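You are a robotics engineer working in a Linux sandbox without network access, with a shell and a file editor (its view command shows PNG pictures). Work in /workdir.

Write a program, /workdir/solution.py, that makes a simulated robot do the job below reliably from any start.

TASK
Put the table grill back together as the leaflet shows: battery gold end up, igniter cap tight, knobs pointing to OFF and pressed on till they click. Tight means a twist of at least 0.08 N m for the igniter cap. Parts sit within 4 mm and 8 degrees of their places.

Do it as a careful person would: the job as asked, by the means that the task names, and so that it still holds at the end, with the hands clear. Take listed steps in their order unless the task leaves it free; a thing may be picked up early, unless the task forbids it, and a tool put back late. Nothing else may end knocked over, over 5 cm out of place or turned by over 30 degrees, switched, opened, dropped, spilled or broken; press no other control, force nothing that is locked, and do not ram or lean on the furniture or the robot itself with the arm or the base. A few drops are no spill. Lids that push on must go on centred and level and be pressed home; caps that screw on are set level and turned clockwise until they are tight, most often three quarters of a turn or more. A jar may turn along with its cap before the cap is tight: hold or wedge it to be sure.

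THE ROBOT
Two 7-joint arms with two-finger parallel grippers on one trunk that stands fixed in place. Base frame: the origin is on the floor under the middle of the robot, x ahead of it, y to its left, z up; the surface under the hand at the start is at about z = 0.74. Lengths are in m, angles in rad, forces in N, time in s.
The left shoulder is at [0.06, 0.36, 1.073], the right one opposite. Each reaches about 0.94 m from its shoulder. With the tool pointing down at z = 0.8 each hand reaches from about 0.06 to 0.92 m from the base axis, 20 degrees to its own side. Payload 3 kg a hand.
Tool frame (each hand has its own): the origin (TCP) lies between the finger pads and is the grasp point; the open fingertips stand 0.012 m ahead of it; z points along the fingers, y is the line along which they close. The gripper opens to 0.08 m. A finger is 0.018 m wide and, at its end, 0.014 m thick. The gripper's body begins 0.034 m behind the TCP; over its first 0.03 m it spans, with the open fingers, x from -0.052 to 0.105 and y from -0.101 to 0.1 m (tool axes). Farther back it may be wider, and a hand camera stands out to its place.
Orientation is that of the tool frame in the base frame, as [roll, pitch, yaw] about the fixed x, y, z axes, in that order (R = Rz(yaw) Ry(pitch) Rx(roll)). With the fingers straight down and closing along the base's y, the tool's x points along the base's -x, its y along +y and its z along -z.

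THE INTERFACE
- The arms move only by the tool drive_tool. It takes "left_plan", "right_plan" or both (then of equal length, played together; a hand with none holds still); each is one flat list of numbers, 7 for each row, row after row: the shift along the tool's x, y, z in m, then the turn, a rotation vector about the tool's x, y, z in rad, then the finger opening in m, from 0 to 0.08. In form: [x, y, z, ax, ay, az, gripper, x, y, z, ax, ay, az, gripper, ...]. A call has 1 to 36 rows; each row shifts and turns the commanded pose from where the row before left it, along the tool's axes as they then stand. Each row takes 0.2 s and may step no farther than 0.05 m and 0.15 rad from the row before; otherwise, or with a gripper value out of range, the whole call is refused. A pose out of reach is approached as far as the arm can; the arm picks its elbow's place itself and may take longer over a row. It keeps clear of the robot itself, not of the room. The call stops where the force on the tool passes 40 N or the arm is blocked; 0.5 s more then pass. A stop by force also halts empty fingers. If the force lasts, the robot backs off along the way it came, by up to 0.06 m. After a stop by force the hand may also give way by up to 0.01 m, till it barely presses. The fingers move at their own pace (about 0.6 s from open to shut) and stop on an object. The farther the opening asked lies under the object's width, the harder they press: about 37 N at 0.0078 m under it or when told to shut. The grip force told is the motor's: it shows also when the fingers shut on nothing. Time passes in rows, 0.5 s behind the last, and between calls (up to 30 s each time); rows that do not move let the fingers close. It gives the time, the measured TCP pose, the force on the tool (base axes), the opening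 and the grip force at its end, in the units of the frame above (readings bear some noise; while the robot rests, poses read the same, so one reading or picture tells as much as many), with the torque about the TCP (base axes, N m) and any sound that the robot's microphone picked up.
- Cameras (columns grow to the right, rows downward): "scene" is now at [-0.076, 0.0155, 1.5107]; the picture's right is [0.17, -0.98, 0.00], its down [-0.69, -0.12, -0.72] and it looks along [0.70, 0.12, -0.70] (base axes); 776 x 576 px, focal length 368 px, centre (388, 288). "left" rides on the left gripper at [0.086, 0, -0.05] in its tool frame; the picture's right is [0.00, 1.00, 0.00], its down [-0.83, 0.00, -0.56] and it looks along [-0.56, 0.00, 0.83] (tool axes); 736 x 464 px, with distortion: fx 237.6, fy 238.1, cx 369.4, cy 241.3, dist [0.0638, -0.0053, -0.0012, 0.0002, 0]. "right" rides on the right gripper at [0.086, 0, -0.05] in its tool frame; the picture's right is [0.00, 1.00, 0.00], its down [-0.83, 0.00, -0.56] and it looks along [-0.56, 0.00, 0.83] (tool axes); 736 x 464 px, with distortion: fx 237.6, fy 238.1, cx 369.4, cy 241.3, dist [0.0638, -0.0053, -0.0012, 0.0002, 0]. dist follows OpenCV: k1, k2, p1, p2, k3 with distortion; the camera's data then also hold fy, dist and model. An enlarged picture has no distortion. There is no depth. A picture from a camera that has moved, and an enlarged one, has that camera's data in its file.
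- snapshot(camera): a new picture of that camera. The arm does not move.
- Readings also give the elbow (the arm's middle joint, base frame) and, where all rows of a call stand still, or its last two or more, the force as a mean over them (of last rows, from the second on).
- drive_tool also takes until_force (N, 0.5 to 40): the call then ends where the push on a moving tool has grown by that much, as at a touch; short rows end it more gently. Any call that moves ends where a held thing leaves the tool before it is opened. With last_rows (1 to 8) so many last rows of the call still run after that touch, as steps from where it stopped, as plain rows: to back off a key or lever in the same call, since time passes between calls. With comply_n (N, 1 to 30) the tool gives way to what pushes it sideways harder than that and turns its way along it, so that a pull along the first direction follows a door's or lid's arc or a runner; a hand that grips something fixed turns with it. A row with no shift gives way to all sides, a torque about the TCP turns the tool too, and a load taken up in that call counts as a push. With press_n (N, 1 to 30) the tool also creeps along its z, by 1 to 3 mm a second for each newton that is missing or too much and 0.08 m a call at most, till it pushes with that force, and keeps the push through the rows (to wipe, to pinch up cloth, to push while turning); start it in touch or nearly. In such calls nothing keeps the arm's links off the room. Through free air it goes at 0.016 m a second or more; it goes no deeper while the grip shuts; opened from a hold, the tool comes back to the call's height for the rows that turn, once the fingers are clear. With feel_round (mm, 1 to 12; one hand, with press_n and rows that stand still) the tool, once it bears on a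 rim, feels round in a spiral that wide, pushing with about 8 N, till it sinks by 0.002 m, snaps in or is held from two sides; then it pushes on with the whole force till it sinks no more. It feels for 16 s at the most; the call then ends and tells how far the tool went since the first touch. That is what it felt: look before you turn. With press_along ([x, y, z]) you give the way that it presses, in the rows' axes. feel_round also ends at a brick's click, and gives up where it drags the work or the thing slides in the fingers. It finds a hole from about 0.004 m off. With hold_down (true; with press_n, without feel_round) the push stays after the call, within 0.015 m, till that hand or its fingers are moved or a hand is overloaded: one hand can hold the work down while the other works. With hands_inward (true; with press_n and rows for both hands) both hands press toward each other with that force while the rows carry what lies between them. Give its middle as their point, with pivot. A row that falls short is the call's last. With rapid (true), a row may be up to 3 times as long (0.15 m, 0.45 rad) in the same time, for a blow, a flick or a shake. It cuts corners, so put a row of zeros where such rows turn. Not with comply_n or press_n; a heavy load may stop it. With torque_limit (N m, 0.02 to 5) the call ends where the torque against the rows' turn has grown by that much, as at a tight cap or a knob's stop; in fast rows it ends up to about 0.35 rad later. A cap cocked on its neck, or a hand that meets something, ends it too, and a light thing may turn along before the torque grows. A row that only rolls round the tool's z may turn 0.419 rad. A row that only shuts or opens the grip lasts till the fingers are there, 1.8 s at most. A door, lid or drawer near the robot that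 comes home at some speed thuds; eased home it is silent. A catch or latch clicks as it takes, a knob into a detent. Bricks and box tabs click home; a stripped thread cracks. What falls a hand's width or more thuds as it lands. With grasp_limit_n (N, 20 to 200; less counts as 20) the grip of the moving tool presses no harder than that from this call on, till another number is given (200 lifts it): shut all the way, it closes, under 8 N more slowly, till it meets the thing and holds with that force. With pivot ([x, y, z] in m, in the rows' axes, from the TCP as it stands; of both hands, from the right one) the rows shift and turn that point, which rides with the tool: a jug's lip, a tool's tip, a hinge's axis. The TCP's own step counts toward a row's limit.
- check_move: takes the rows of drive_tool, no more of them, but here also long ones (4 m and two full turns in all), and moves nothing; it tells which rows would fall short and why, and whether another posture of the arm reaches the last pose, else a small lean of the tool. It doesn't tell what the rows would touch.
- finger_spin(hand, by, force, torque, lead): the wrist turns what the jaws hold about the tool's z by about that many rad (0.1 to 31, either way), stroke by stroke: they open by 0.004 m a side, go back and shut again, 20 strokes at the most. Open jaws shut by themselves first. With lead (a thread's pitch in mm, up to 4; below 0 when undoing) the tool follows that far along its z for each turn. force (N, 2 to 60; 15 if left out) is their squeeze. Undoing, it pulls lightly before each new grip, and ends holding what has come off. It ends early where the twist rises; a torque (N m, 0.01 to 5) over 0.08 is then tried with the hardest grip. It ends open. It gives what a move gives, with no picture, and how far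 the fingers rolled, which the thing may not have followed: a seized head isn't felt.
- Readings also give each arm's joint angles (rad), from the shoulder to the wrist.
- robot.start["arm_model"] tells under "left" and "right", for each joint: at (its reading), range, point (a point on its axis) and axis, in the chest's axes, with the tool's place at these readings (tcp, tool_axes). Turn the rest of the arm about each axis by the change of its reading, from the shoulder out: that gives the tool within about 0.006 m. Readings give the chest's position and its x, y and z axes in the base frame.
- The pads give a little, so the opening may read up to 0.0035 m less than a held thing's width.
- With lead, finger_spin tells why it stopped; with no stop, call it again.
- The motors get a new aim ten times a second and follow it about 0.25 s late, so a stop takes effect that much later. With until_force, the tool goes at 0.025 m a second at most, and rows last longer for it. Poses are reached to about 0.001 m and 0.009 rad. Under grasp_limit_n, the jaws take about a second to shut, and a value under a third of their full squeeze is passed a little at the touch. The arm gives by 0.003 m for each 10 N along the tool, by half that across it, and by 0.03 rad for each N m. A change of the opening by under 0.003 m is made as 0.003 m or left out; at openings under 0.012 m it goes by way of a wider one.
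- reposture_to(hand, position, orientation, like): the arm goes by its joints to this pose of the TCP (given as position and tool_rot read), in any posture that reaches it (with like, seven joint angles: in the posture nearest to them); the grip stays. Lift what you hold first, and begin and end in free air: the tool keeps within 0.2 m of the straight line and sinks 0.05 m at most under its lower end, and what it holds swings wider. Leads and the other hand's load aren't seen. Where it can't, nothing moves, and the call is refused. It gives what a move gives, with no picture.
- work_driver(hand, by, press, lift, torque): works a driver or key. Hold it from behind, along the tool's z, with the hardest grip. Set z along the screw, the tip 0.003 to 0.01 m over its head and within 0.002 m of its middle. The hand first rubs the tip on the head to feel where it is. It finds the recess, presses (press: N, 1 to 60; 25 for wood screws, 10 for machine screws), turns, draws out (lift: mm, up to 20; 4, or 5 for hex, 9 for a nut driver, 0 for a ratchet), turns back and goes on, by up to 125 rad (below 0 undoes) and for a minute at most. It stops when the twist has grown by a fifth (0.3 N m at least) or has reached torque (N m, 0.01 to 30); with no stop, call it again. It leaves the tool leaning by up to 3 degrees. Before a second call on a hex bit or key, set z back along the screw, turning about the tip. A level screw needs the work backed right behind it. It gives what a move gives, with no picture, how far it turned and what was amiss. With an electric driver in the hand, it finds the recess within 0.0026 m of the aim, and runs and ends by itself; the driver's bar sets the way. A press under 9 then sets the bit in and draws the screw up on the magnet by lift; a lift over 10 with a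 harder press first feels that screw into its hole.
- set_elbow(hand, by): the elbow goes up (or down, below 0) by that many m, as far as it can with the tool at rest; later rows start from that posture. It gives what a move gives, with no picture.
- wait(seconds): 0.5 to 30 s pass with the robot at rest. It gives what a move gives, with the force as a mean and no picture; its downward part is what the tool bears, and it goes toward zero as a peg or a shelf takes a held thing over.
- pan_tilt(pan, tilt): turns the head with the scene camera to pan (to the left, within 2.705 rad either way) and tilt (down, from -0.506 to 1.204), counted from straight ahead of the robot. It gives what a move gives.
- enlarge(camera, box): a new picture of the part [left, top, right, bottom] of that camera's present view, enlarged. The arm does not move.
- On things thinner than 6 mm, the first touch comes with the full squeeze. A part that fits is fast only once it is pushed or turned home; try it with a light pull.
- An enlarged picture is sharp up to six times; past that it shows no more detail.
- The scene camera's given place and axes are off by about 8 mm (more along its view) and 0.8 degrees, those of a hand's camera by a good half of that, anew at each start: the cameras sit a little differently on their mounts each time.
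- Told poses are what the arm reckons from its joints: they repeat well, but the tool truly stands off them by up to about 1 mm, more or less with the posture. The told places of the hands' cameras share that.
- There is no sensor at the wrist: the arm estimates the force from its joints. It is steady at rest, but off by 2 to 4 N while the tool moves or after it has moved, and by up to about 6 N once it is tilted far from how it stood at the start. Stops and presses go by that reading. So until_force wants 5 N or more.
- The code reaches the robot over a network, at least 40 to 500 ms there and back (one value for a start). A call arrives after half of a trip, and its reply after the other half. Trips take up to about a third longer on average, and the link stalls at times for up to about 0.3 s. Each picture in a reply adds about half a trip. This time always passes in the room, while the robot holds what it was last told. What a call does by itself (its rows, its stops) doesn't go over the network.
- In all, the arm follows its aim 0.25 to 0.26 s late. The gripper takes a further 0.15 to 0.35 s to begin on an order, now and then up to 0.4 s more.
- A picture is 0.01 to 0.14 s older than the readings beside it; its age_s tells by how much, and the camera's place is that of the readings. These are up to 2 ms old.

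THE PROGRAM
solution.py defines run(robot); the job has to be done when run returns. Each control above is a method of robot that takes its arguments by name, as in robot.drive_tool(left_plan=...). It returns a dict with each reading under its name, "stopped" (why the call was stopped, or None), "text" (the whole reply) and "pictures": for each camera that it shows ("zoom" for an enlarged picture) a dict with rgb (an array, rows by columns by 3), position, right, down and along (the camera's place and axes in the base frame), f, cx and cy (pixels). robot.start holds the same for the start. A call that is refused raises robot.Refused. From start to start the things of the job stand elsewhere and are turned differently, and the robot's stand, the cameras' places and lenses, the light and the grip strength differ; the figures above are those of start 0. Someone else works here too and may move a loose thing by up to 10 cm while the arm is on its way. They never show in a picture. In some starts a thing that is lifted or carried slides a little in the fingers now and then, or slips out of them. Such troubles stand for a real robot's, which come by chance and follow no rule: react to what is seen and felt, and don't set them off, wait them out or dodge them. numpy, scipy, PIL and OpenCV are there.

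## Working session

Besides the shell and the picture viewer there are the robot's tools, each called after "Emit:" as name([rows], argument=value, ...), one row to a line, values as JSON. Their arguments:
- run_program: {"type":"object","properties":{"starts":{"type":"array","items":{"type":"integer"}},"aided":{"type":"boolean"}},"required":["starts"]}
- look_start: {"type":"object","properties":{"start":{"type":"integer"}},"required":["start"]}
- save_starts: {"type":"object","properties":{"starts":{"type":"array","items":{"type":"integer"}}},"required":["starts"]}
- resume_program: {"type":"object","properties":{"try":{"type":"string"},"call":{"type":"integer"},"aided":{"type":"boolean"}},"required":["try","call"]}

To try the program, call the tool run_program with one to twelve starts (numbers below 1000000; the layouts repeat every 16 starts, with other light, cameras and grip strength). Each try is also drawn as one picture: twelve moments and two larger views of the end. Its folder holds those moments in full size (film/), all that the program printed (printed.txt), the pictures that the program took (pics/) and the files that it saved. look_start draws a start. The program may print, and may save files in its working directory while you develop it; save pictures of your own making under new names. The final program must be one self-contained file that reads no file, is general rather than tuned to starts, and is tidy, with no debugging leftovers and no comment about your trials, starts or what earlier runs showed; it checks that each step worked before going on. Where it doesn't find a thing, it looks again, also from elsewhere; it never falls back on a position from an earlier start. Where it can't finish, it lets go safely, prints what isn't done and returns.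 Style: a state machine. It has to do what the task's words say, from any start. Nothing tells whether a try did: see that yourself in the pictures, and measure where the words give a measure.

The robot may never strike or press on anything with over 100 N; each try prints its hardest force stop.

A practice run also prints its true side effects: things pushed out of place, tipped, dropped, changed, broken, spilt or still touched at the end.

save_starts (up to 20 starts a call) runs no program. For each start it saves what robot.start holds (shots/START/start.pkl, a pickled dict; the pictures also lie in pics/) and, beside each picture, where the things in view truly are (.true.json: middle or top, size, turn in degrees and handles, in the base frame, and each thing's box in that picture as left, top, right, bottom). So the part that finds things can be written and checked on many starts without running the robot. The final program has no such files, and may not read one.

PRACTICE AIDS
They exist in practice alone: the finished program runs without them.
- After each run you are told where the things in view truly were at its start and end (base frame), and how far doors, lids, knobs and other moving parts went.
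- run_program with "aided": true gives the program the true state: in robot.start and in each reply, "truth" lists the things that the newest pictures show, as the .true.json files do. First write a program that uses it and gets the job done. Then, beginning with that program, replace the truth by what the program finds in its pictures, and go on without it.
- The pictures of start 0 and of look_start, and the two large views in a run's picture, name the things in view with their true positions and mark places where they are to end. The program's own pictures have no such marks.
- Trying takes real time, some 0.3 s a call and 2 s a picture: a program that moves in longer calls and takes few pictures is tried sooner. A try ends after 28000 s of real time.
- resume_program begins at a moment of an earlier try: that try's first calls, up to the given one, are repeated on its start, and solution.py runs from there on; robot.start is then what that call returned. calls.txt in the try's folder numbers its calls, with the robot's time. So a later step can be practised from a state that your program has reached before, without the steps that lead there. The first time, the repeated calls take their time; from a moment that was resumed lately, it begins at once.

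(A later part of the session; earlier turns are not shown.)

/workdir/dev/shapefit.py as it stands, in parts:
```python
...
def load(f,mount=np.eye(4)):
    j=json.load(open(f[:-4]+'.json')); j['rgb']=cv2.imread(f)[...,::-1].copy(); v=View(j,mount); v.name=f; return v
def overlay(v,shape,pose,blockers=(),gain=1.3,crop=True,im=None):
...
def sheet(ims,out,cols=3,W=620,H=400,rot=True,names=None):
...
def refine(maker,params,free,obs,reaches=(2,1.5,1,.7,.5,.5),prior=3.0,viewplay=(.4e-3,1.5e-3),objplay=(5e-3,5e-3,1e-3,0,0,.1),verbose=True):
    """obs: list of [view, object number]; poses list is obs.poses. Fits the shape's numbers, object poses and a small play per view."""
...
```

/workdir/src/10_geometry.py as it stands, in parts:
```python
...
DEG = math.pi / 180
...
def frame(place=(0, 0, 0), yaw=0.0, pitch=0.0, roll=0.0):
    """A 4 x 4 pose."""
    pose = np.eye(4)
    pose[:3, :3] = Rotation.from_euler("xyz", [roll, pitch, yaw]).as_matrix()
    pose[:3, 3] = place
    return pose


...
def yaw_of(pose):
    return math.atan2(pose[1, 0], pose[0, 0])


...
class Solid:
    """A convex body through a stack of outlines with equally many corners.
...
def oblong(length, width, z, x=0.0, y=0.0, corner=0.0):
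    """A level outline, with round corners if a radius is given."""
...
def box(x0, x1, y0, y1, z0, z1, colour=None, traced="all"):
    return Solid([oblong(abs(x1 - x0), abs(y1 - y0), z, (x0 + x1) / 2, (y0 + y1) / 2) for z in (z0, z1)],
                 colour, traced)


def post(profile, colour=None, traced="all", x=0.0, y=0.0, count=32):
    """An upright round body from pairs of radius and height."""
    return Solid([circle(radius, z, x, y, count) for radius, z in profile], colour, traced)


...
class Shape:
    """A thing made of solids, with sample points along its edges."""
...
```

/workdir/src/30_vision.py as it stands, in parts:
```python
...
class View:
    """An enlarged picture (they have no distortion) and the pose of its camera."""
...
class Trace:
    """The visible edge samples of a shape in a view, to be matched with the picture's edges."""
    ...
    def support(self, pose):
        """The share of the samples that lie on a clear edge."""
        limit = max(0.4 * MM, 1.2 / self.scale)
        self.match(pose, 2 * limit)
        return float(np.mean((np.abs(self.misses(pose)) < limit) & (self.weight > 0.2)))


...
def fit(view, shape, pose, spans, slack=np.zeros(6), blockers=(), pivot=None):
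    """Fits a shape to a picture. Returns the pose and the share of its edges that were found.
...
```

Emit:
run_program(starts=[0,1,2,3,4,5,6,7], aided=true)

```text
start 0: the program ran to its end; ended at 89 s after 77 calls; force stops 0; side effects: none; picture: runs/008_start0/film.png
truly, at the start (base frame, m): table grill middle [0.749, 0.182, 0.788], turned -85.0 degrees; grease cup middle [0.914, -0.157, 0.751], turned -71.0 degrees; burner tube middle [0.612, 0.481, 0.75], turned -87.0 degrees; briquette tray middle [0.814, 0.496, 0.746], turned -74.0 degrees; cooking grate middle [0.627, 0.375, 0.757], turned -95.0 degrees; ceramic briquette middle [0.601, -0.051, 0.752], turned -91.0 degrees; ceramic briquette middle [0.576, 0.077, 0.752], turned -79.0 degrees; ceramic briquette middle [0.738, 0.001, 0.752], turned -84.0 degrees; ceramic briquette middle [0.812, -0.026, 0.752], turned -52.0 degrees; burner tube middle [0.627, 0.536, 0.75], turned -86.0 degrees; briquette tray middle [0.73, 0.621, 0.746], turned -64.0 degrees; cooking grate middle [0.857, 0.379, 0.757], turned -85.0 degrees; ceramic briquette middle [0.671, -0.016, 0.752], turned -91.0 degrees; ceramic briquette middle [0.682, -0.113, 0.752], turned -83.0 degrees; ceramic briquette middle [0.751, -0.09, 0.752], turned -76.0 degrees; ceramic briquette middle [0.809, -0.123, 0.752], turned -91.0 degrees
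truly, at the end (base frame, m): table grill middle [0.749, 0.182, 0.788], turned -85.0 degrees; grease cup middle [0.914, -0.157, 0.751], turned -71.0 degrees; burner tube middle [0.612, 0.481, 0.75], turned -87.0 degrees; briquette tray middle [0.814, 0.496, 0.746], turned -74.0 degrees; cooking grate middle [0.627, 0.375, 0.757], turned -95.0 degrees; ceramic briquette middle [0.601, -0.051, 0.752], turned -91.0 degrees; ceramic briquette middle [0.576, 0.077, 0.752], turned -79.0 degrees; ceramic briquette middle [0.738, 0.001, 0.752], turned -84.0 degrees; ceramic briquette middle [0.812, -0.026, 0.752], turned -52.0 degrees; burner tube middle [0.627, 0.536, 0.75], turned -86.0 degrees; briquette tray middle [0.73, 0.621, 0.746], turned -64.0 degrees; cooking grate middle [0.857, 0.379, 0.757], turned -85.0 degrees; ceramic briquette middle [0.671, -0.016, 0.752], turned -91.0 degrees; ceramic briquette middle [0.682, -0.113, 0.752], turned -83.0 degrees; ceramic briquette middle [0.751, -0.09, 0.752], turned -76.0 degrees; ceramic briquette middle [0.809, -0.123, 0.752], turned -91.0 degrees
[('wide', (576, 776), 517, 356.4, 343.4), ('tile', (576, 776), 1549, -328.8, 235.4), ('tile', (576, 776), 1645, 102.2, 294.7), ('tile', (576, 776), 1769, 560.8, 355.2), ('tile', (576, 776), 1878, 1048.1, 418.0), ('grill', (461, 736), 249, 369.3, 238.1), ('grill', (461, 736), 249, 369.3, 238.1), ('grill', (461, 736), 249, 369.3, 238.1), ('fingers', (461, 736), 502, 366.9, -3.4)]

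start 1: the program ran to its end; ended at 60 s after 47 calls; force stops 0; side effects: none; picture: runs/008_start1/film.png
truly, at the start (base frame, m): table grill middle [0.738, 0.197, 0.788], turned -93.0 degrees; grease cup middle [0.814, -0.166, 0.751], turned -83.0 degrees; burner tube middle [0.598, 0.492, 0.75], turned -87.0 degrees; briquette tray middle [0.828, 0.533, 0.746], turned -78.0 degrees; cooking grate middle [0.61, 0.404, 0.757], turned -81.0 degrees; ceramic briquette middle [0.592, -0.024, 0.752], turned -98.0 degrees; ceramic briquette middle [0.683, -0.018, 0.752], turned -96.0 degrees; ceramic briquette middle [0.749, 0.003, 0.752], turned -81.0 degrees; ceramic briquette middle [0.807, 0.028, 0.752], turned -59.0 degrees; burner tube middle [0.684, 0.605, 0.75], turned -100.0 degrees; briquette tray middle [0.861, 0.638, 0.746], turned -80.0 degrees; cooking grate middle [0.824, 0.416, 0.757], turned -82.0 degrees; ceramic briquette middle [0.599, -0.094, 0.752], turned -65.0 degrees; ceramic briquette middle [0.655, -0.092, 0.752], turned -82.0 degrees; ceramic briquette middle [0.716, -0.08, 0.752], turned -108.0 degrees; ceramic briquette middle [0.85, -0.081, 0.752], turned -66.0 degrees
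truly, at the end (base frame, m): table grill middle [0.738, 0.197, 0.788], turned -93.0 degrees; grease cup middle [0.814, -0.166, 0.751], turned -83.0 degrees; burner tube middle [0.598, 0.492, 0.75], turned -87.0 degrees; briquette tray middle [0.828, 0.533, 0.746], turned -78.0 degrees; cooking grate middle [0.61, 0.404, 0.757], turned -81.0 degrees; ceramic briquette middle [0.592, -0.024, 0.752], turned -98.0 degrees; ceramic briquette middle [0.683, -0.018, 0.752], turned -96.0 degrees; ceramic briquette middle [0.749, 0.003, 0.752], turned -81.0 degrees; ceramic briquette middle [0.807, 0.028, 0.752], turned -59.0 degrees; burner tube middle [0.684, 0.605, 0.75], turned -100.0 degrees; briquette tray middle [0.861, 0.638, 0.746], turned -80.0 degrees; cooking grate middle [0.824, 0.416, 0.757], turned -82.0 degrees; ceramic briquette middle [0.599, -0.094, 0.752], turned -65.0 degrees; ceramic briquette middle [0.655, -0.092, 0.752], turned -82.0 degrees; ceramic briquette middle [0.716, -0.08, 0.752], turned -108.0 degrees; ceramic briquette middle [0.85, -0.081, 0.752], turned -66.0 degrees
[('wide', (576, 776), 517, 394.3, 371.3), ('tile', (576, 776), 1594, -253.3, 324.3), ('tile', (576, 776), 1664, 190.9, 363.8), ('tile', (576, 776), 1725, 652.4, 403.2), ('tile', (576, 776), 1790, 1129.7, 445.6), ('grill', (461, 736), 249, 369.3, 238.1), ('grill', (461, 736), 249, 369.3, 238.1), ('grill', (461, 736), 249, 369.3, 238.1), ('fingers', (461, 736), 502, 366.9, -3.4)]

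start 2: the program ran to its end; ended at 65 s after 47 calls; force stops 0; side effects: none; picture: runs/008_start2/film.png
truly, at the start (base frame, m): table grill middle [0.766, 0.048, 0.788], turned -109.0 degrees; grease cup middle [0.854, -0.342, 0.751], turned -87.0 degrees; burner tube middle [0.738, 0.383, 0.75], turned -101.0 degrees; briquette tray middle [0.922, 0.371, 0.746], turned -93.0 degrees; cooking grate middle [0.707, 0.293, 0.757], turned -95.0 degrees; ceramic briquette middle [0.598, -0.117, 0.752], turned -95.0 degrees; ceramic briquette middle [0.699, -0.134, 0.752], turned -101.0 degrees; ceramic briquette middle [0.778, -0.151, 0.752], turned -91.0 degrees; ceramic briquette middle [0.829, -0.161, 0.752], turned -98.0 degrees; burner tube middle [0.739, 0.444, 0.75], turned -92.0 degrees; briquette tray middle [0.814, 0.537, 0.746], turned -66.0 degrees; cooking grate middle [0.93, 0.252, 0.757], turned -92.0 degrees; ceramic briquette middle [0.624, -0.192, 0.752], turned -76.0 degrees; ceramic briquette middle [0.692, -0.223, 0.752], turned -98.0 degrees; ceramic briquette middle [0.762, -0.207, 0.752], turned -94.0 degrees; ceramic briquette middle [0.862, -0.242, 0.752], turned -60.0 degrees
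truly, at the end (base frame, m): table grill middle [0.766, 0.048, 0.788], turned -109.0 degrees; grease cup middle [0.854, -0.342, 0.751], turned -87.0 degrees; burner tube middle [0.738, 0.383, 0.75], turned -101.0 degrees; briquette tray middle [0.922, 0.371, 0.746], turned -93.0 degrees; cooking grate middle [0.707, 0.293, 0.757], turned -95.0 degrees; ceramic briquette middle [0.598, -0.117, 0.752], turned -95.0 degrees; ceramic briquette middle [0.699, -0.134, 0.752], turned -101.0 degrees; ceramic briquette middle [0.778, -0.151, 0.752], turned -91.0 degrees; ceramic briquette middle [0.829, -0.161, 0.752], turned -98.0 degrees; burner tube middle [0.739, 0.444, 0.75], turned -92.0 degrees; briquette tray middle [0.814, 0.537, 0.746], turned -66.0 degrees; cooking grate middle [0.93, 0.252, 0.757], turned -92.0 degrees; ceramic briquette middle [0.624, -0.192, 0.752], turned -76.0 degrees; ceramic briquette middle [0.692, -0.223, 0.752], turned -98.0 degrees; ceramic briquette middle [0.762, -0.207, 0.752], turned -94.0 degrees; ceramic briquette middle [0.862, -0.242, 0.752], turned -60.0 degrees
[('wide', (576, 776), 506, 465.6, 348.4), ('tile', (576, 776), 1683, -90.2, 293.4), ('tile', (576, 776), 1667, 369.2, 285.3), ('tile', (576, 776), 1652, 825.3, 282.7), ('tile', (576, 776), 1652, 1284.0, 277.3), ('grill', (461, 736), 249, 369.3, 238.1), ('grill', (461, 736), 249, 369.3, 238.1), ('grill', (461, 736), 249, 369.3, 238.1), ('fingers', (461, 736), 502, 366.9, -3.4)]

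start 3: the program ran to its end; ended at 56 s after 47 calls; force stops 0; side effects: none; picture: runs/008_start3/film.png
truly, at the start (base frame, m): table grill middle [0.743, 0.15, 0.788], turned -82.0 degrees; grease cup middle [0.897, -0.217, 0.751], turned -91.0 degrees; burner tube middle [0.645, 0.463, 0.75], turned -87.0 degrees; briquette tray middle [0.822, 0.481, 0.746], turned -86.0 degrees; cooking grate middle [0.635, 0.37, 0.757], turned -92.0 degrees; ceramic briquette middle [0.593, -0.034, 0.752], turned -98.0 degrees; ceramic briquette middle [0.693, -0.04, 0.752], turned -82.0 degrees; ceramic briquette middle [0.752, -0.032, 0.752], turned -60.0 degrees; ceramic briquette middle [0.825, -0.022, 0.752], turned -100.0 degrees; burner tube middle [0.619, 0.518, 0.75], turned -89.0 degrees; briquette tray middle [0.715, 0.609, 0.746], turned -60.0 degrees; cooking grate middle [0.869, 0.372, 0.757], turned -88.0 degrees; ceramic briquette middle [0.623, -0.141, 0.752], turned -98.0 degrees; ceramic briquette middle [0.685, -0.142, 0.752], turned -95.0 degrees; ceramic briquette middle [0.748, -0.1, 0.752], turned -92.0 degrees; ceramic briquette middle [0.829, -0.104, 0.752], turned -96.0 degrees
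truly, at the end (base frame, m): table grill middle [0.743, 0.15, 0.788], turned -82.0 degrees; grease cup middle [0.897, -0.217, 0.751], turned -91.0 degrees; burner tube middle [0.645, 0.463, 0.75], turned -87.0 degrees; briquette tray middle [0.822, 0.481, 0.746], turned -86.0 degrees; cooking grate middle [0.635, 0.37, 0.757], turned -92.0 degrees; ceramic briquette middle [0.593, -0.034, 0.752], turned -98.0 degrees; ceramic briquette middle [0.693, -0.04, 0.752], turned -82.0 degrees; ceramic briquette middle [0.752, -0.032, 0.752], turned -60.0 degrees; ceramic briquette middle [0.825, -0.022, 0.752], turned -100.0 degrees; burner tube middle [0.619, 0.518, 0.75], turned -89.0 degrees; briquette tray middle [0.715, 0.609, 0.746], turned -60.0 degrees; cooking grate middle [0.869, 0.372, 0.757], turned -88.0 degrees; ceramic briquette middle [0.623, -0.141, 0.752], turned -98.0 degrees; ceramic briquette middle [0.685, -0.142, 0.752], turned -95.0 degrees; ceramic briquette middle [0.748, -0.1, 0.752], turned -92.0 degrees; ceramic briquette middle [0.829, -0.104, 0.752], turned -96.0 degrees
go right [0.6442 0.1261 0.92  ] err [-0.2386  1.2287  3.1   ] [ 1.2183 -1.0258  0.4073] F [-0.2, 1.4, -0.1] w 0.0801 None []
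[('wide', (576, 776), 500, 351.0, 252.9), ('tile', (576, 776), 1483, -308.8, -3.7), ('tile', (576, 776), 1596, 108.0, 36.0), ('tile', (576, 776), 1728, 556.9, 78.0), ('tile', (576, 776), 1854, 1038.3, 120.8), ('grill', (461, 736), 249, 369.3, 238.1), ('grill', (461, 736), 249, 369.3, 238.1), ('grill', (461, 736), 249, 369.3, 238.1), ('fingers', (461, 736), 502, 366.9, -3.4)]

start 4: the program ran to its end; ended at 63 s after 47 calls; force stops 0; side effects: none; picture: runs/008_start4/film.png
truly, at the start (base frame, m): table grill middle [0.746, 0.041, 0.788], turned -101.0 degrees; grease cup middle [0.758, -0.332, 0.751], turned -105.0 degrees; burner tube middle [0.688, 0.355, 0.75], turned -84.0 degrees; briquette tray middle [0.927, 0.349, 0.746], turned -102.0 degrees; cooking grate middle [0.676, 0.252, 0.757], turned -97.0 degrees; ceramic briquette middle [0.606, -0.119, 0.752], turned -111.0 degrees; ceramic briquette middle [0.677, -0.134, 0.752], turned -83.0 degrees; ceramic briquette middle [0.742, -0.143, 0.752], turned -98.0 degrees; ceramic briquette middle [0.807, -0.171, 0.752], turned -94.0 degrees; burner tube middle [0.712, 0.424, 0.75], turned -95.0 degrees; briquette tray middle [0.818, 0.495, 0.746], turned -120.0 degrees; cooking grate middle [0.914, 0.232, 0.757], turned -92.0 degrees; ceramic briquette middle [0.6, -0.183, 0.752], turned -112.0 degrees; ceramic briquette middle [0.66, -0.214, 0.752], turned -83.0 degrees; ceramic briquette middle [0.72, -0.213, 0.752], turned -100.0 degrees; ceramic briquette middle [0.828, -0.259, 0.752], turned -115.0 degrees
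truly, at the end (base frame, m): table grill middle [0.746, 0.041, 0.788], turned -101.0 degrees; grease cup middle [0.758, -0.332, 0.751], turned -105.0 degrees; burner tube middle [0.688, 0.355, 0.75], turned -84.0 degrees; briquette tray middle [0.927, 0.349, 0.746], turned -102.0 degrees; cooking grate middle [0.676, 0.252, 0.757], turned -97.0 degrees; ceramic briquette middle [0.606, -0.119, 0.752], turned -111.0 degrees; ceramic briquette middle [0.677, -0.134, 0.752], turned -83.0 degrees; ceramic briquette middle [0.742, -0.143, 0.752], turned -98.0 degrees; ceramic briquette middle [0.807, -0.171, 0.752], turned -94.0 degrees; burner tube middle [0.712, 0.424, 0.75], turned -95.0 degrees; briquette tray middle [0.818, 0.495, 0.746], turned -120.0 degrees; cooking grate middle [0.914, 0.232, 0.757], turned -92.0 degrees; ceramic briquette middle [0.6, -0.183, 0.752], turned -112.0 degrees; ceramic briquette middle [0.66, -0.214, 0.752], turned -83.0 degrees; ceramic briquette middle [0.72, -0.213, 0.752], turned -100.0 degrees; ceramic briquette middle [0.828, -0.259, 0.752], turned -115.0 degrees
[('wide', (576, 776), 500, 490.5, 343.2), ('tile', (576, 776), 1723, -30.4, 315.2), ('tile', (576, 776), 1676, 432.9, 295.9), ('tile', (576, 776), 1631, 886.9, 272.6), ('tile', (576, 776), 1602, 1332.8, 252.6), ('grill', (461, 736), 249, 369.3, 238.1), ('grill', (461, 736), 249, 369.3, 238.1), ('grill', (461, 736), 249, 369.3, 238.1), ('fingers', (461, 736), 502, 366.9, -3.4)]

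start 5: the program ran to its end; ended at 72 s after 47 calls; force stops 0; side effects: none; picture: runs/008_start5/film.png
truly, at the start (base frame, m): table grill middle [0.713, 0.092, 0.788], turned -92.0 degrees; grease cup middle [0.837, -0.268, 0.751], turned -84.0 degrees; burner tube middle [0.684, 0.41, 0.75], turned -79.0 degrees; briquette tray middle [0.913, 0.429, 0.746], turned -97.0 degrees; cooking grate middle [0.667, 0.305, 0.757], turned -98.0 degrees; ceramic briquette middle [0.633, -0.063, 0.752], turned -93.0 degrees; ceramic briquette middle [0.696, -0.068, 0.752], turned -83.0 degrees; ceramic briquette middle [0.751, -0.098, 0.752], turned -97.0 degrees; ceramic briquette middle [0.827, -0.073, 0.752], turned -63.0 degrees; burner tube middle [0.739, 0.483, 0.75], turned -100.0 degrees; briquette tray middle [0.793, 0.564, 0.746], turned -106.0 degrees; cooking grate middle [0.887, 0.315, 0.757], turned -97.0 degrees; ceramic briquette middle [0.613, -0.172, 0.752], turned -71.0 degrees; ceramic briquette middle [0.686, -0.149, 0.752], turned -104.0 degrees; ceramic briquette middle [0.745, -0.166, 0.752], turned -91.0 degrees; ceramic briquette middle [0.827, -0.173, 0.752], turned -103.0 degrees
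truly, at the end (base frame, m): table grill middle [0.713, 0.092, 0.788], turned -92.0 degrees; grease cup middle [0.837, -0.268, 0.751], turned -84.0 degrees; burner tube middle [0.684, 0.41, 0.75], turned -79.0 degrees; briquette tray middle [0.913, 0.429, 0.746], turned -97.0 degrees; cooking grate middle [0.667, 0.305, 0.757], turned -98.0 degrees; ceramic briquette middle [0.633, -0.063, 0.752], turned -93.0 degrees; ceramic briquette middle [0.696, -0.068, 0.752], turned -83.0 degrees; ceramic briquette middle [0.751, -0.098, 0.752], turned -97.0 degrees; ceramic briquette middle [0.827, -0.073, 0.752], turned -63.0 degrees; burner tube middle [0.739, 0.483, 0.75], turned -100.0 degrees; briquette tray middle [0.793, 0.564, 0.746], turned -106.0 degrees; cooking grate middle [0.887, 0.315, 0.757], turned -97.0 degrees; ceramic briquette middle [0.613, -0.172, 0.752], turned -71.0 degrees; ceramic briquette middle [0.686, -0.149, 0.752], turned -104.0 degrees; ceramic briquette middle [0.745, -0.166, 0.752], turned -91.0 degrees; ceramic briquette middle [0.827, -0.173, 0.752], turned -103.0 degrees
[('wide', (576, 776), 518, 376.1, 363.4), ('tile', (576, 776), 1571, -290.9, 293.1), ('tile', (576, 776), 1660, 146.2, 342.3), ('tile', (576, 776), 1759, 609.8, 397.4), ('tile', (576, 776), 1832, 1090.0, 450.0), ('grill', (461, 736), 249, 369.3, 238.1), ('grill', (461, 736), 249, 369.3, 238.1), ('grill', (461, 736), 249, 369.3, 238.1), ('fingers', (461, 736), 502, 366.9, -3.4)]

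start 6: the program ran to its end; ended at 66 s after 47 calls; force stops 0; side effects: none; picture: runs/008_start6/film.png
truly, at the start (base frame, m): table grill middle [0.787, -0.01, 0.788], turned -90.0 degrees; grease cup middle [0.867, -0.298, 0.751], turned -77.0 degrees; burner tube middle [0.709, 0.356, 0.75], turned -94.0 degrees; briquette tray middle [0.907, 0.348, 0.746], turned -90.0 degrees; cooking grate middle [0.701, 0.213, 0.757], turned -96.0 degrees; ceramic briquette middle [0.659, -0.174, 0.752], turned -95.0 degrees; ceramic briquette middle [0.618, -0.088, 0.752], turned -85.0 degrees; ceramic briquette middle [0.779, -0.174, 0.752], turned -80.0 degrees; ceramic briquette middle [0.897, -0.191, 0.752], turned -56.0 degrees; burner tube middle [0.719, 0.408, 0.75], turned -89.0 degrees; briquette tray middle [0.803, 0.475, 0.746], turned -104.0 degrees; cooking grate middle [0.911, 0.233, 0.757], turned -92.0 degrees; ceramic briquette middle [0.609, -0.258, 0.752], turned -84.0 degrees; ceramic briquette middle [0.676, -0.238, 0.752], turned -98.0 degrees; ceramic briquette middle [0.835, -0.196, 0.752], turned -90.0 degrees; ceramic briquette middle [0.761, -0.254, 0.752], turned -102.0 degrees
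truly, at the end (base frame, m): table grill middle [0.787, -0.01, 0.788], turned -90.0 degrees; grease cup middle [0.867, -0.298, 0.751], turned -77.0 degrees; burner tube middle [0.709, 0.356, 0.75], turned -94.0 degrees; briquette tray middle [0.907, 0.348, 0.746], turned -90.0 degrees; cooking grate middle [0.701, 0.213, 0.757], turned -96.0 degrees; ceramic briquette middle [0.659, -0.174, 0.752], turned -95.0 degrees; ceramic briquette middle [0.618, -0.088, 0.752], turned -85.0 degrees; ceramic briquette middle [0.779, -0.174, 0.752], turned -80.0 degrees; ceramic briquette middle [0.897, -0.191, 0.752], turned -56.0 degrees; burner tube middle [0.719, 0.408, 0.75], turned -89.0 degrees; briquette tray middle [0.803, 0.475, 0.746], turned -104.0 degrees; cooking grate middle [0.911, 0.233, 0.757], turned -92.0 degrees; ceramic briquette middle [0.609, -0.258, 0.752], turned -84.0 degrees; ceramic briquette middle [0.676, -0.238, 0.752], turned -98.0 degrees; ceramic briquette middle [0.835, -0.196, 0.752], turned -90.0 degrees; ceramic briquette middle [0.761, -0.254, 0.752], turned -102.0 degrees
[('wide', (576, 776), 477, 487.9, 232.9), ('tile', (576, 776), 1625, -26.5, -34.9), ('tile', (576, 776), 1589, 420.0, -46.9), ('tile', (576, 776), 1555, 857.6, -58.4), ('tile', (576, 776), 1511, 1280.4, -64.9), ('grill', (461, 736), 249, 369.3, 238.1), ('grill', (461, 736), 249, 369.3, 238.1), ('grill', (461, 736), 249, 369.3, 238.1), ('fingers', (461, 736), 502, 366.9, -3.4)]

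start 7: the program ran to its end; ended at 64 s after 47 calls; force stops 0; side effects: none; picture: runs/008_start7/film.png
truly, at the start (base frame, m): table grill middle [0.709, 0.08, 0.788], turned -86.0 degrees; grease cup middle [0.805, -0.286, 0.751], turned -99.0 degrees; burner tube middle [0.671, 0.412, 0.75], turned -85.0 degrees; briquette tray middle [0.855, 0.411, 0.746], turned -91.0 degrees; cooking grate middle [0.656, 0.302, 0.757], turned -94.0 degrees; ceramic briquette middle [0.617, -0.102, 0.752], turned -77.0 degrees; ceramic briquette middle [0.675, -0.116, 0.752], turned -85.0 degrees; ceramic briquette middle [0.758, -0.091, 0.752], turned -97.0 degrees; ceramic briquette middle [0.849, -0.127, 0.752], turned -102.0 degrees; burner tube middle [0.685, 0.505, 0.75], turned -61.0 degrees; briquette tray middle [0.912, 0.518, 0.746], turned -97.0 degrees; cooking grate middle [0.856, 0.3, 0.757], turned -93.0 degrees; ceramic briquette middle [0.606, -0.164, 0.752], turned -80.0 degrees; ceramic briquette middle [0.682, -0.197, 0.752], turned -73.0 degrees; ceramic briquette middle [0.757, -0.156, 0.752], turned -86.0 degrees; ceramic briquette middle [0.846, -0.208, 0.752], turned -76.0 degrees
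truly, at the end (base frame, m): table grill middle [0.709, 0.08, 0.788], turned -86.0 degrees; grease cup middle [0.805, -0.286, 0.751], turned -99.0 degrees; burner tube middle [0.671, 0.412, 0.75], turned -85.0 degrees; briquette tray middle [0.855, 0.411, 0.746], turned -91.0 degrees; cooking grate middle [0.656, 0.302, 0.757], turned -94.0 degrees; ceramic briquette middle [0.617, -0.102, 0.752], turned -77.0 degrees; ceramic briquette middle [0.675, -0.116, 0.752], turned -85.0 degrees; ceramic briquette middle [0.758, -0.091, 0.752], turned -97.0 degrees; ceramic briquette middle [0.849, -0.127, 0.752], turned -102.0 degrees; burner tube middle [0.685, 0.505, 0.75], turned -61.0 degrees; briquette tray middle [0.912, 0.518, 0.746], turned -97.0 degrees; cooking grate middle [0.856, 0.3, 0.757], turned -93.0 degrees; ceramic briquette middle [0.606, -0.164, 0.752], turned -80.0 degrees; ceramic briquette middle [0.682, -0.197, 0.752], turned -73.0 degrees; ceramic briquette middle [0.757, -0.156, 0.752], turned -86.0 degrees; ceramic briquette middle [0.846, -0.208, 0.752], turned -76.0 degrees
[('wide', (576, 776), 513, 413.5, 354.5), ('tile', (576, 776), 1620, -209.2, 283.8), ('tile', (576, 776), 1656, 242.9, 307.5), ('tile', (576, 776), 1721, 705.2, 333.0), ('tile', (576, 776), 1762, 1178.3, 359.4), ('grill', (461, 736), 249, 369.3, 238.1), ('grill', (461, 736), 249, 369.3, 238.1), ('grill', (461, 736), 249, 369.3, 238.1), ('fingers', (461, 736), 502, 366.9, -3.4)]
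```

```bash
cd /workdir; ls -la runs/008_start*/shots.pkl; cat > /tmp/a.py <<'E'
exec(open('/workdir/dev/shapefit.py').read())
import pickle
ims=[];names=[]
for k in (2,6):
    S=pickle.load(open(f'runs/008_start{k}/shots.pkl','rb'))['log']
    for i in [0,1,2,3,4,7,8,10]: ims.append(cv2.imdecode(S[i]['jpg'],1)); names.append(f"{k}:{i}")
sheet(ims,'pics/t.png',4,480,350,rot=False,names=names)
E
python3 /tmp/a.py
```

```text
-rw-r--r-- 1 agent agent 4981814 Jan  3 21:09 runs/008_start0/shots.pkl
-rw-r--r-- 1 agent agent 4622405 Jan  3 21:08 runs/008_start1/shots.pkl
-rw-r--r-- 1 agent agent 4247771 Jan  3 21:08 runs/008_start2/shots.pkl
-rw-r--r-- 1 agent agent 4220118 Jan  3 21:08 runs/008_start3/shots.pkl
-rw-r--r-- 1 agent agent 4033503 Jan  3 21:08 runs/008_start4/shots.pkl
-rw-r--r-- 1 agent agent 3903311 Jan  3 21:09 runs/008_start5/shots.pkl
-rw-r--r-- 1 agent agent 4548991 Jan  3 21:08 runs/008_start6/shots.pkl
-rw-r--r-- 1 agent agent 4245415 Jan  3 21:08 runs/008_start7/shots.pkl
```

View /workdir/pics/t.png

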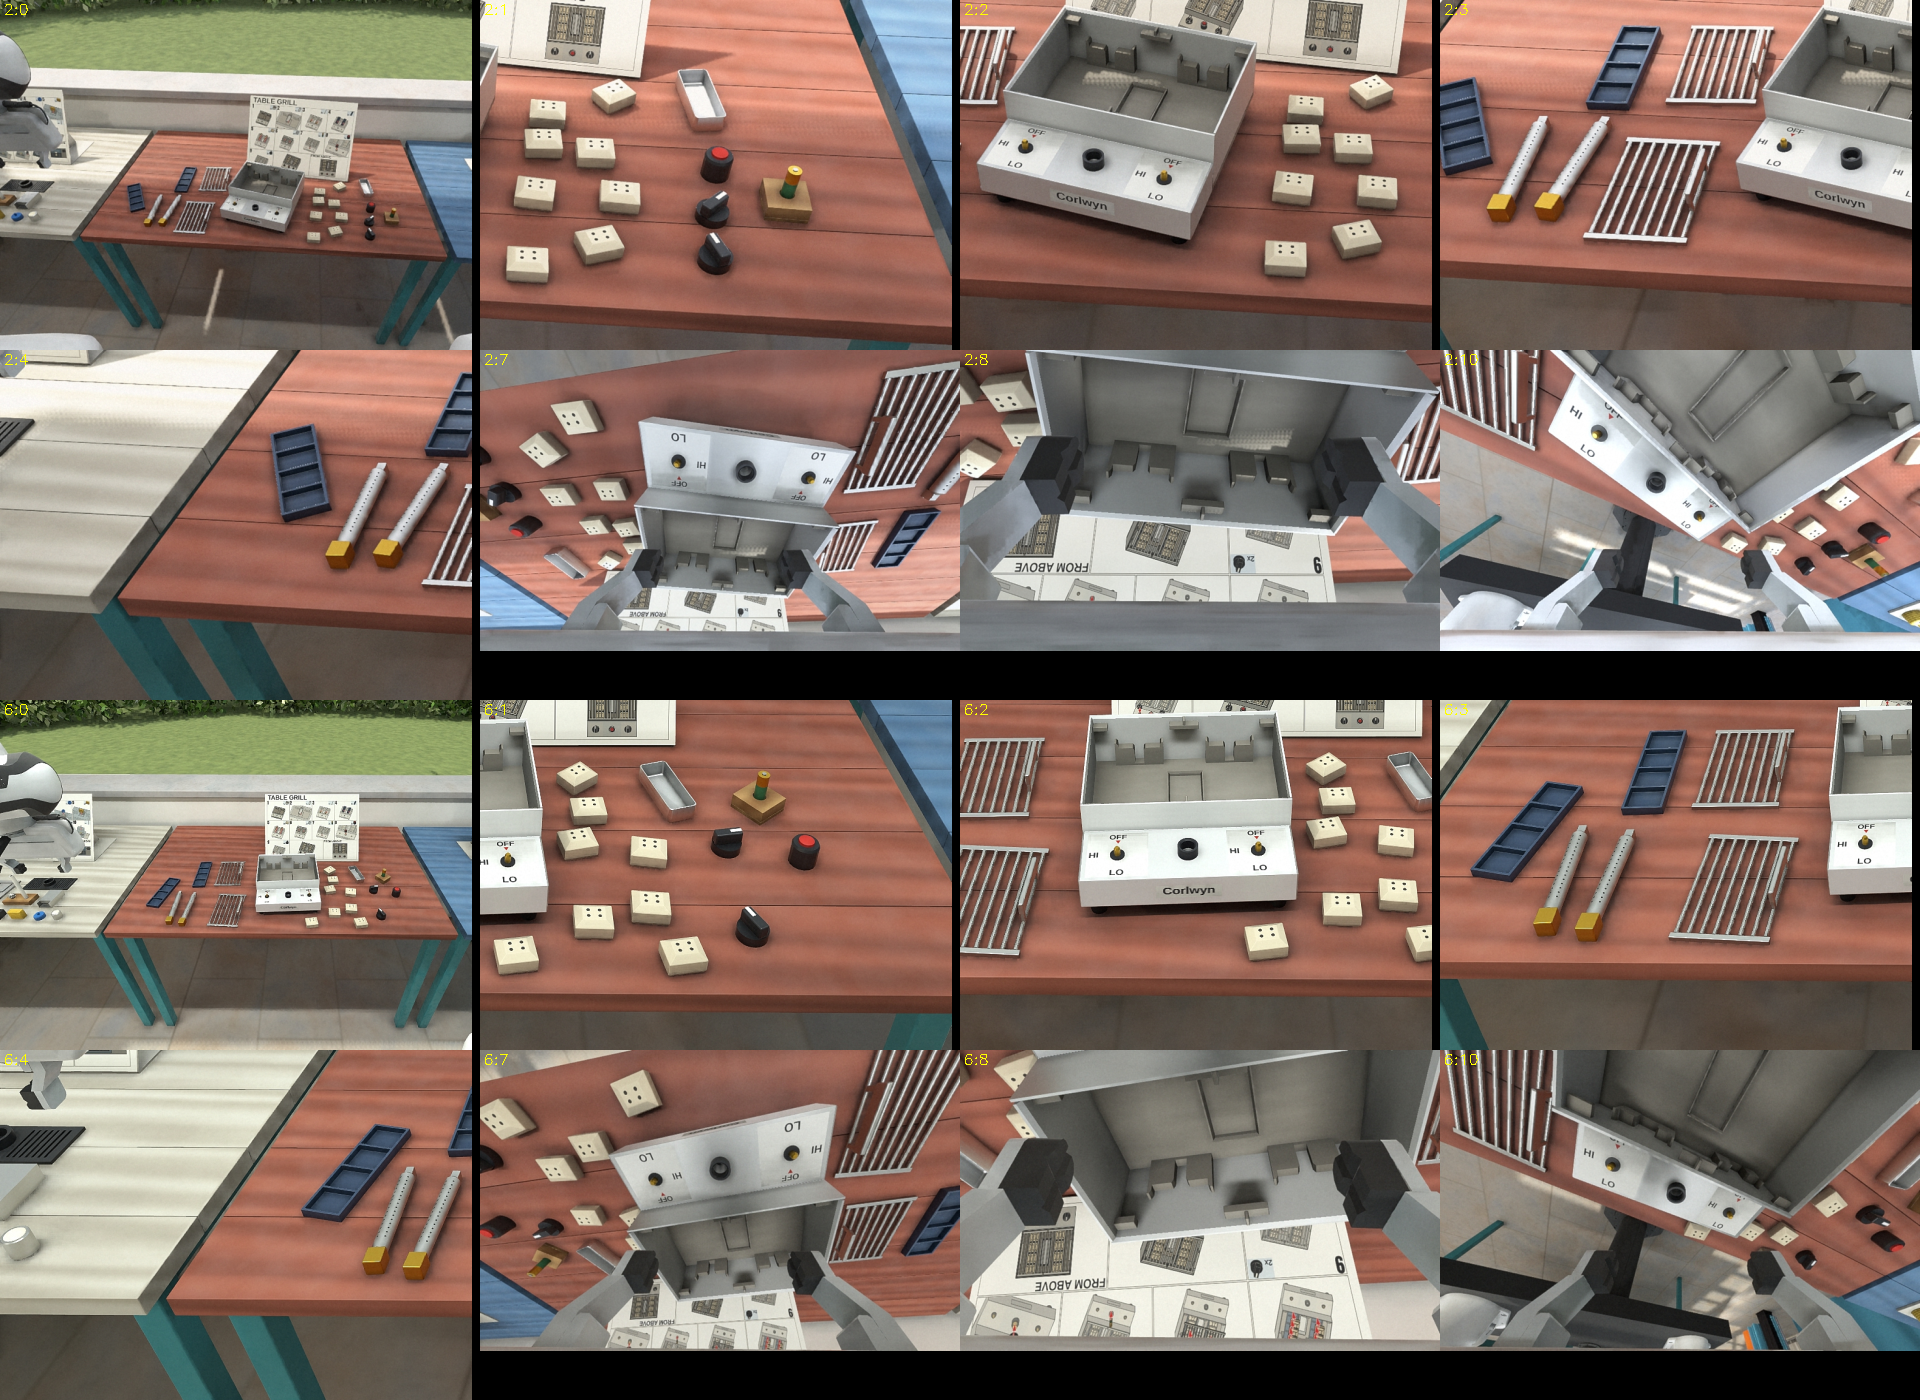

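```bash
cd /workdir; mkdir -p data; for k in 0 1 2 3 4 5 6 7; do cp runs/008_start$k/shots.pkl data/s$k.pkl; done
cat >> dev/shapefit.py <<'E'
import pickle
def D(k):
    d=pickle.load(open(f'/workdir/data/s{k}.pkl','rb'))
    for p in d['log']: p['rgb']=cv2.imdecode(p['jpg'],1)[...,::-1].copy()
    d['truth']=json.load(open(f'/workdir/shots/{k%16}/pics/000_scene.true.json'))['things']
    return d
E
cat > dev/m_knob.py <<'E'
exec(open('/workdir/dev/shapefit.py').read())
HR=np.load('dev/hr.npy'); S=D(0)['log']
def R(tag): return [View(p,HR) for p in S if p['tag']==tag]
def knob(r,h,fl,fw,H,s0,s1,sw,c,e):
    return Shape([post([(r,0),(r,h)]),Solid([oblong(fl,fw,h,corner=c),oblong(fl,fw,H-e,corner=c),oblong(fl-2*e,fw-2*e,H,corner=.3)],traced='outline'),box(s0,s1,-sw/2,sw/2,H,H+.2,traced='top')],1.0)
def cap(r,h,r2,H,br,bh):
    return Shape([post([(r,0),(r,h),(r2,H)]),post([(br,H+.2),(br,bh)])],1.0)
Z=.7404; ims=[]
for k,mk,P,(x,y,a) in [('knob',knob,dict(r=17,h=9,fl=33,fw=10.5,H=26,s0=2,s1=15,sw=4.4,c=1.5,e=1),(.646,-.2035,47)),('cap',cap,dict(r=15.4,h=25.8,r2=14,H=28.9,br=9,bh=31.5),(.669,-.286,0))]:
    views=R(k); T=frame([x,y,Z],a*DEG); sh=mk(**P)
    r=[fit(v,sh,T,[.005,.005,0,0,0,.2*(k=='knob')]) for v in views]; print(k,[(np.round(p[:2,3]*1000,1).tolist(),round(yaw_of(p)/DEG,1),round(q,2)) for p,q in r])
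    T=max(r,key=lambda a:a[1])[0]; obs=dict(views=views,nums=[0]*len(views),poses=[T])
    P,sh,ps=refine(mk,P,[n for n in P if n not in('e',)],obs,reaches=(1.5,1,.7,.5,.4,.4),viewplay=(.4e-3,1.5e-3),objplay=(5e-3,5e-3,.3e-3,0,0,.1))
    print('   pose',obs['poses'][0][:3,3]*1000,yaw_of(obs['poses'][0])/DEG,[round(Trace(v,sh,p).support(p),2) for v,p in zip(views,ps)])
    ims+=[overlay(views[i],sh,ps[i],gain=2) for i in (0,1,2)]
for k in (0,3):
    ims+=[np.clip(p['rgb'][...,::-1]*1.6,0,255).astype(np.uint8) for p in D(k)['log'] if p['tag']=='fingers'][1:]
sheet(ims,'pics/t.png',3,620,390)
E
python3 dev/m_knob.py
```

```text
knob [([645.1, -203.7], 47.2, 0.74), ([645.7, -203.8], 45.2, 0.79), ([646.6, -204.3], 47.6, 0.78), ([645.7, -205.0], 48.3, 0.76), ([646.4, -205.2], 48.3, 0.74)]
r=16.96(±0.03), h=11.46(±0.07), fl=31.43(±0.08), fw=10.96(±0.07), H=27.05(±0.08), s0=1.91(±0.05), s1=15.26(±0.06), sw=4.26(±0.05), c=1.05(±0.12)
   pose [ 645.382 -204.341  740.375] 47.464564910094566 [1.0, 1.0, 1.0, 0.98, 0.97]
cap [([669.2, -285.6], 0.0, 0.94), ([669.4, -286.0], 0.0, 0.92), ([669.3, -285.9], 0.0, 0.92), ([669.4, -286.0], 0.0, 0.91), ([669.2, -285.9], 0.0, 0.92)]
r=15.44(±0.03), h=25.64(±0.08), r2=13.98(±0.03), H=28.78(±0.08), br=8.54(±0.02), bh=31.85(±0.09)
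   pose [ 669.339 -285.902  740.517] 1.7721386023842056 [0.88, 0.9, 0.9, 0.89, 0.9]
```

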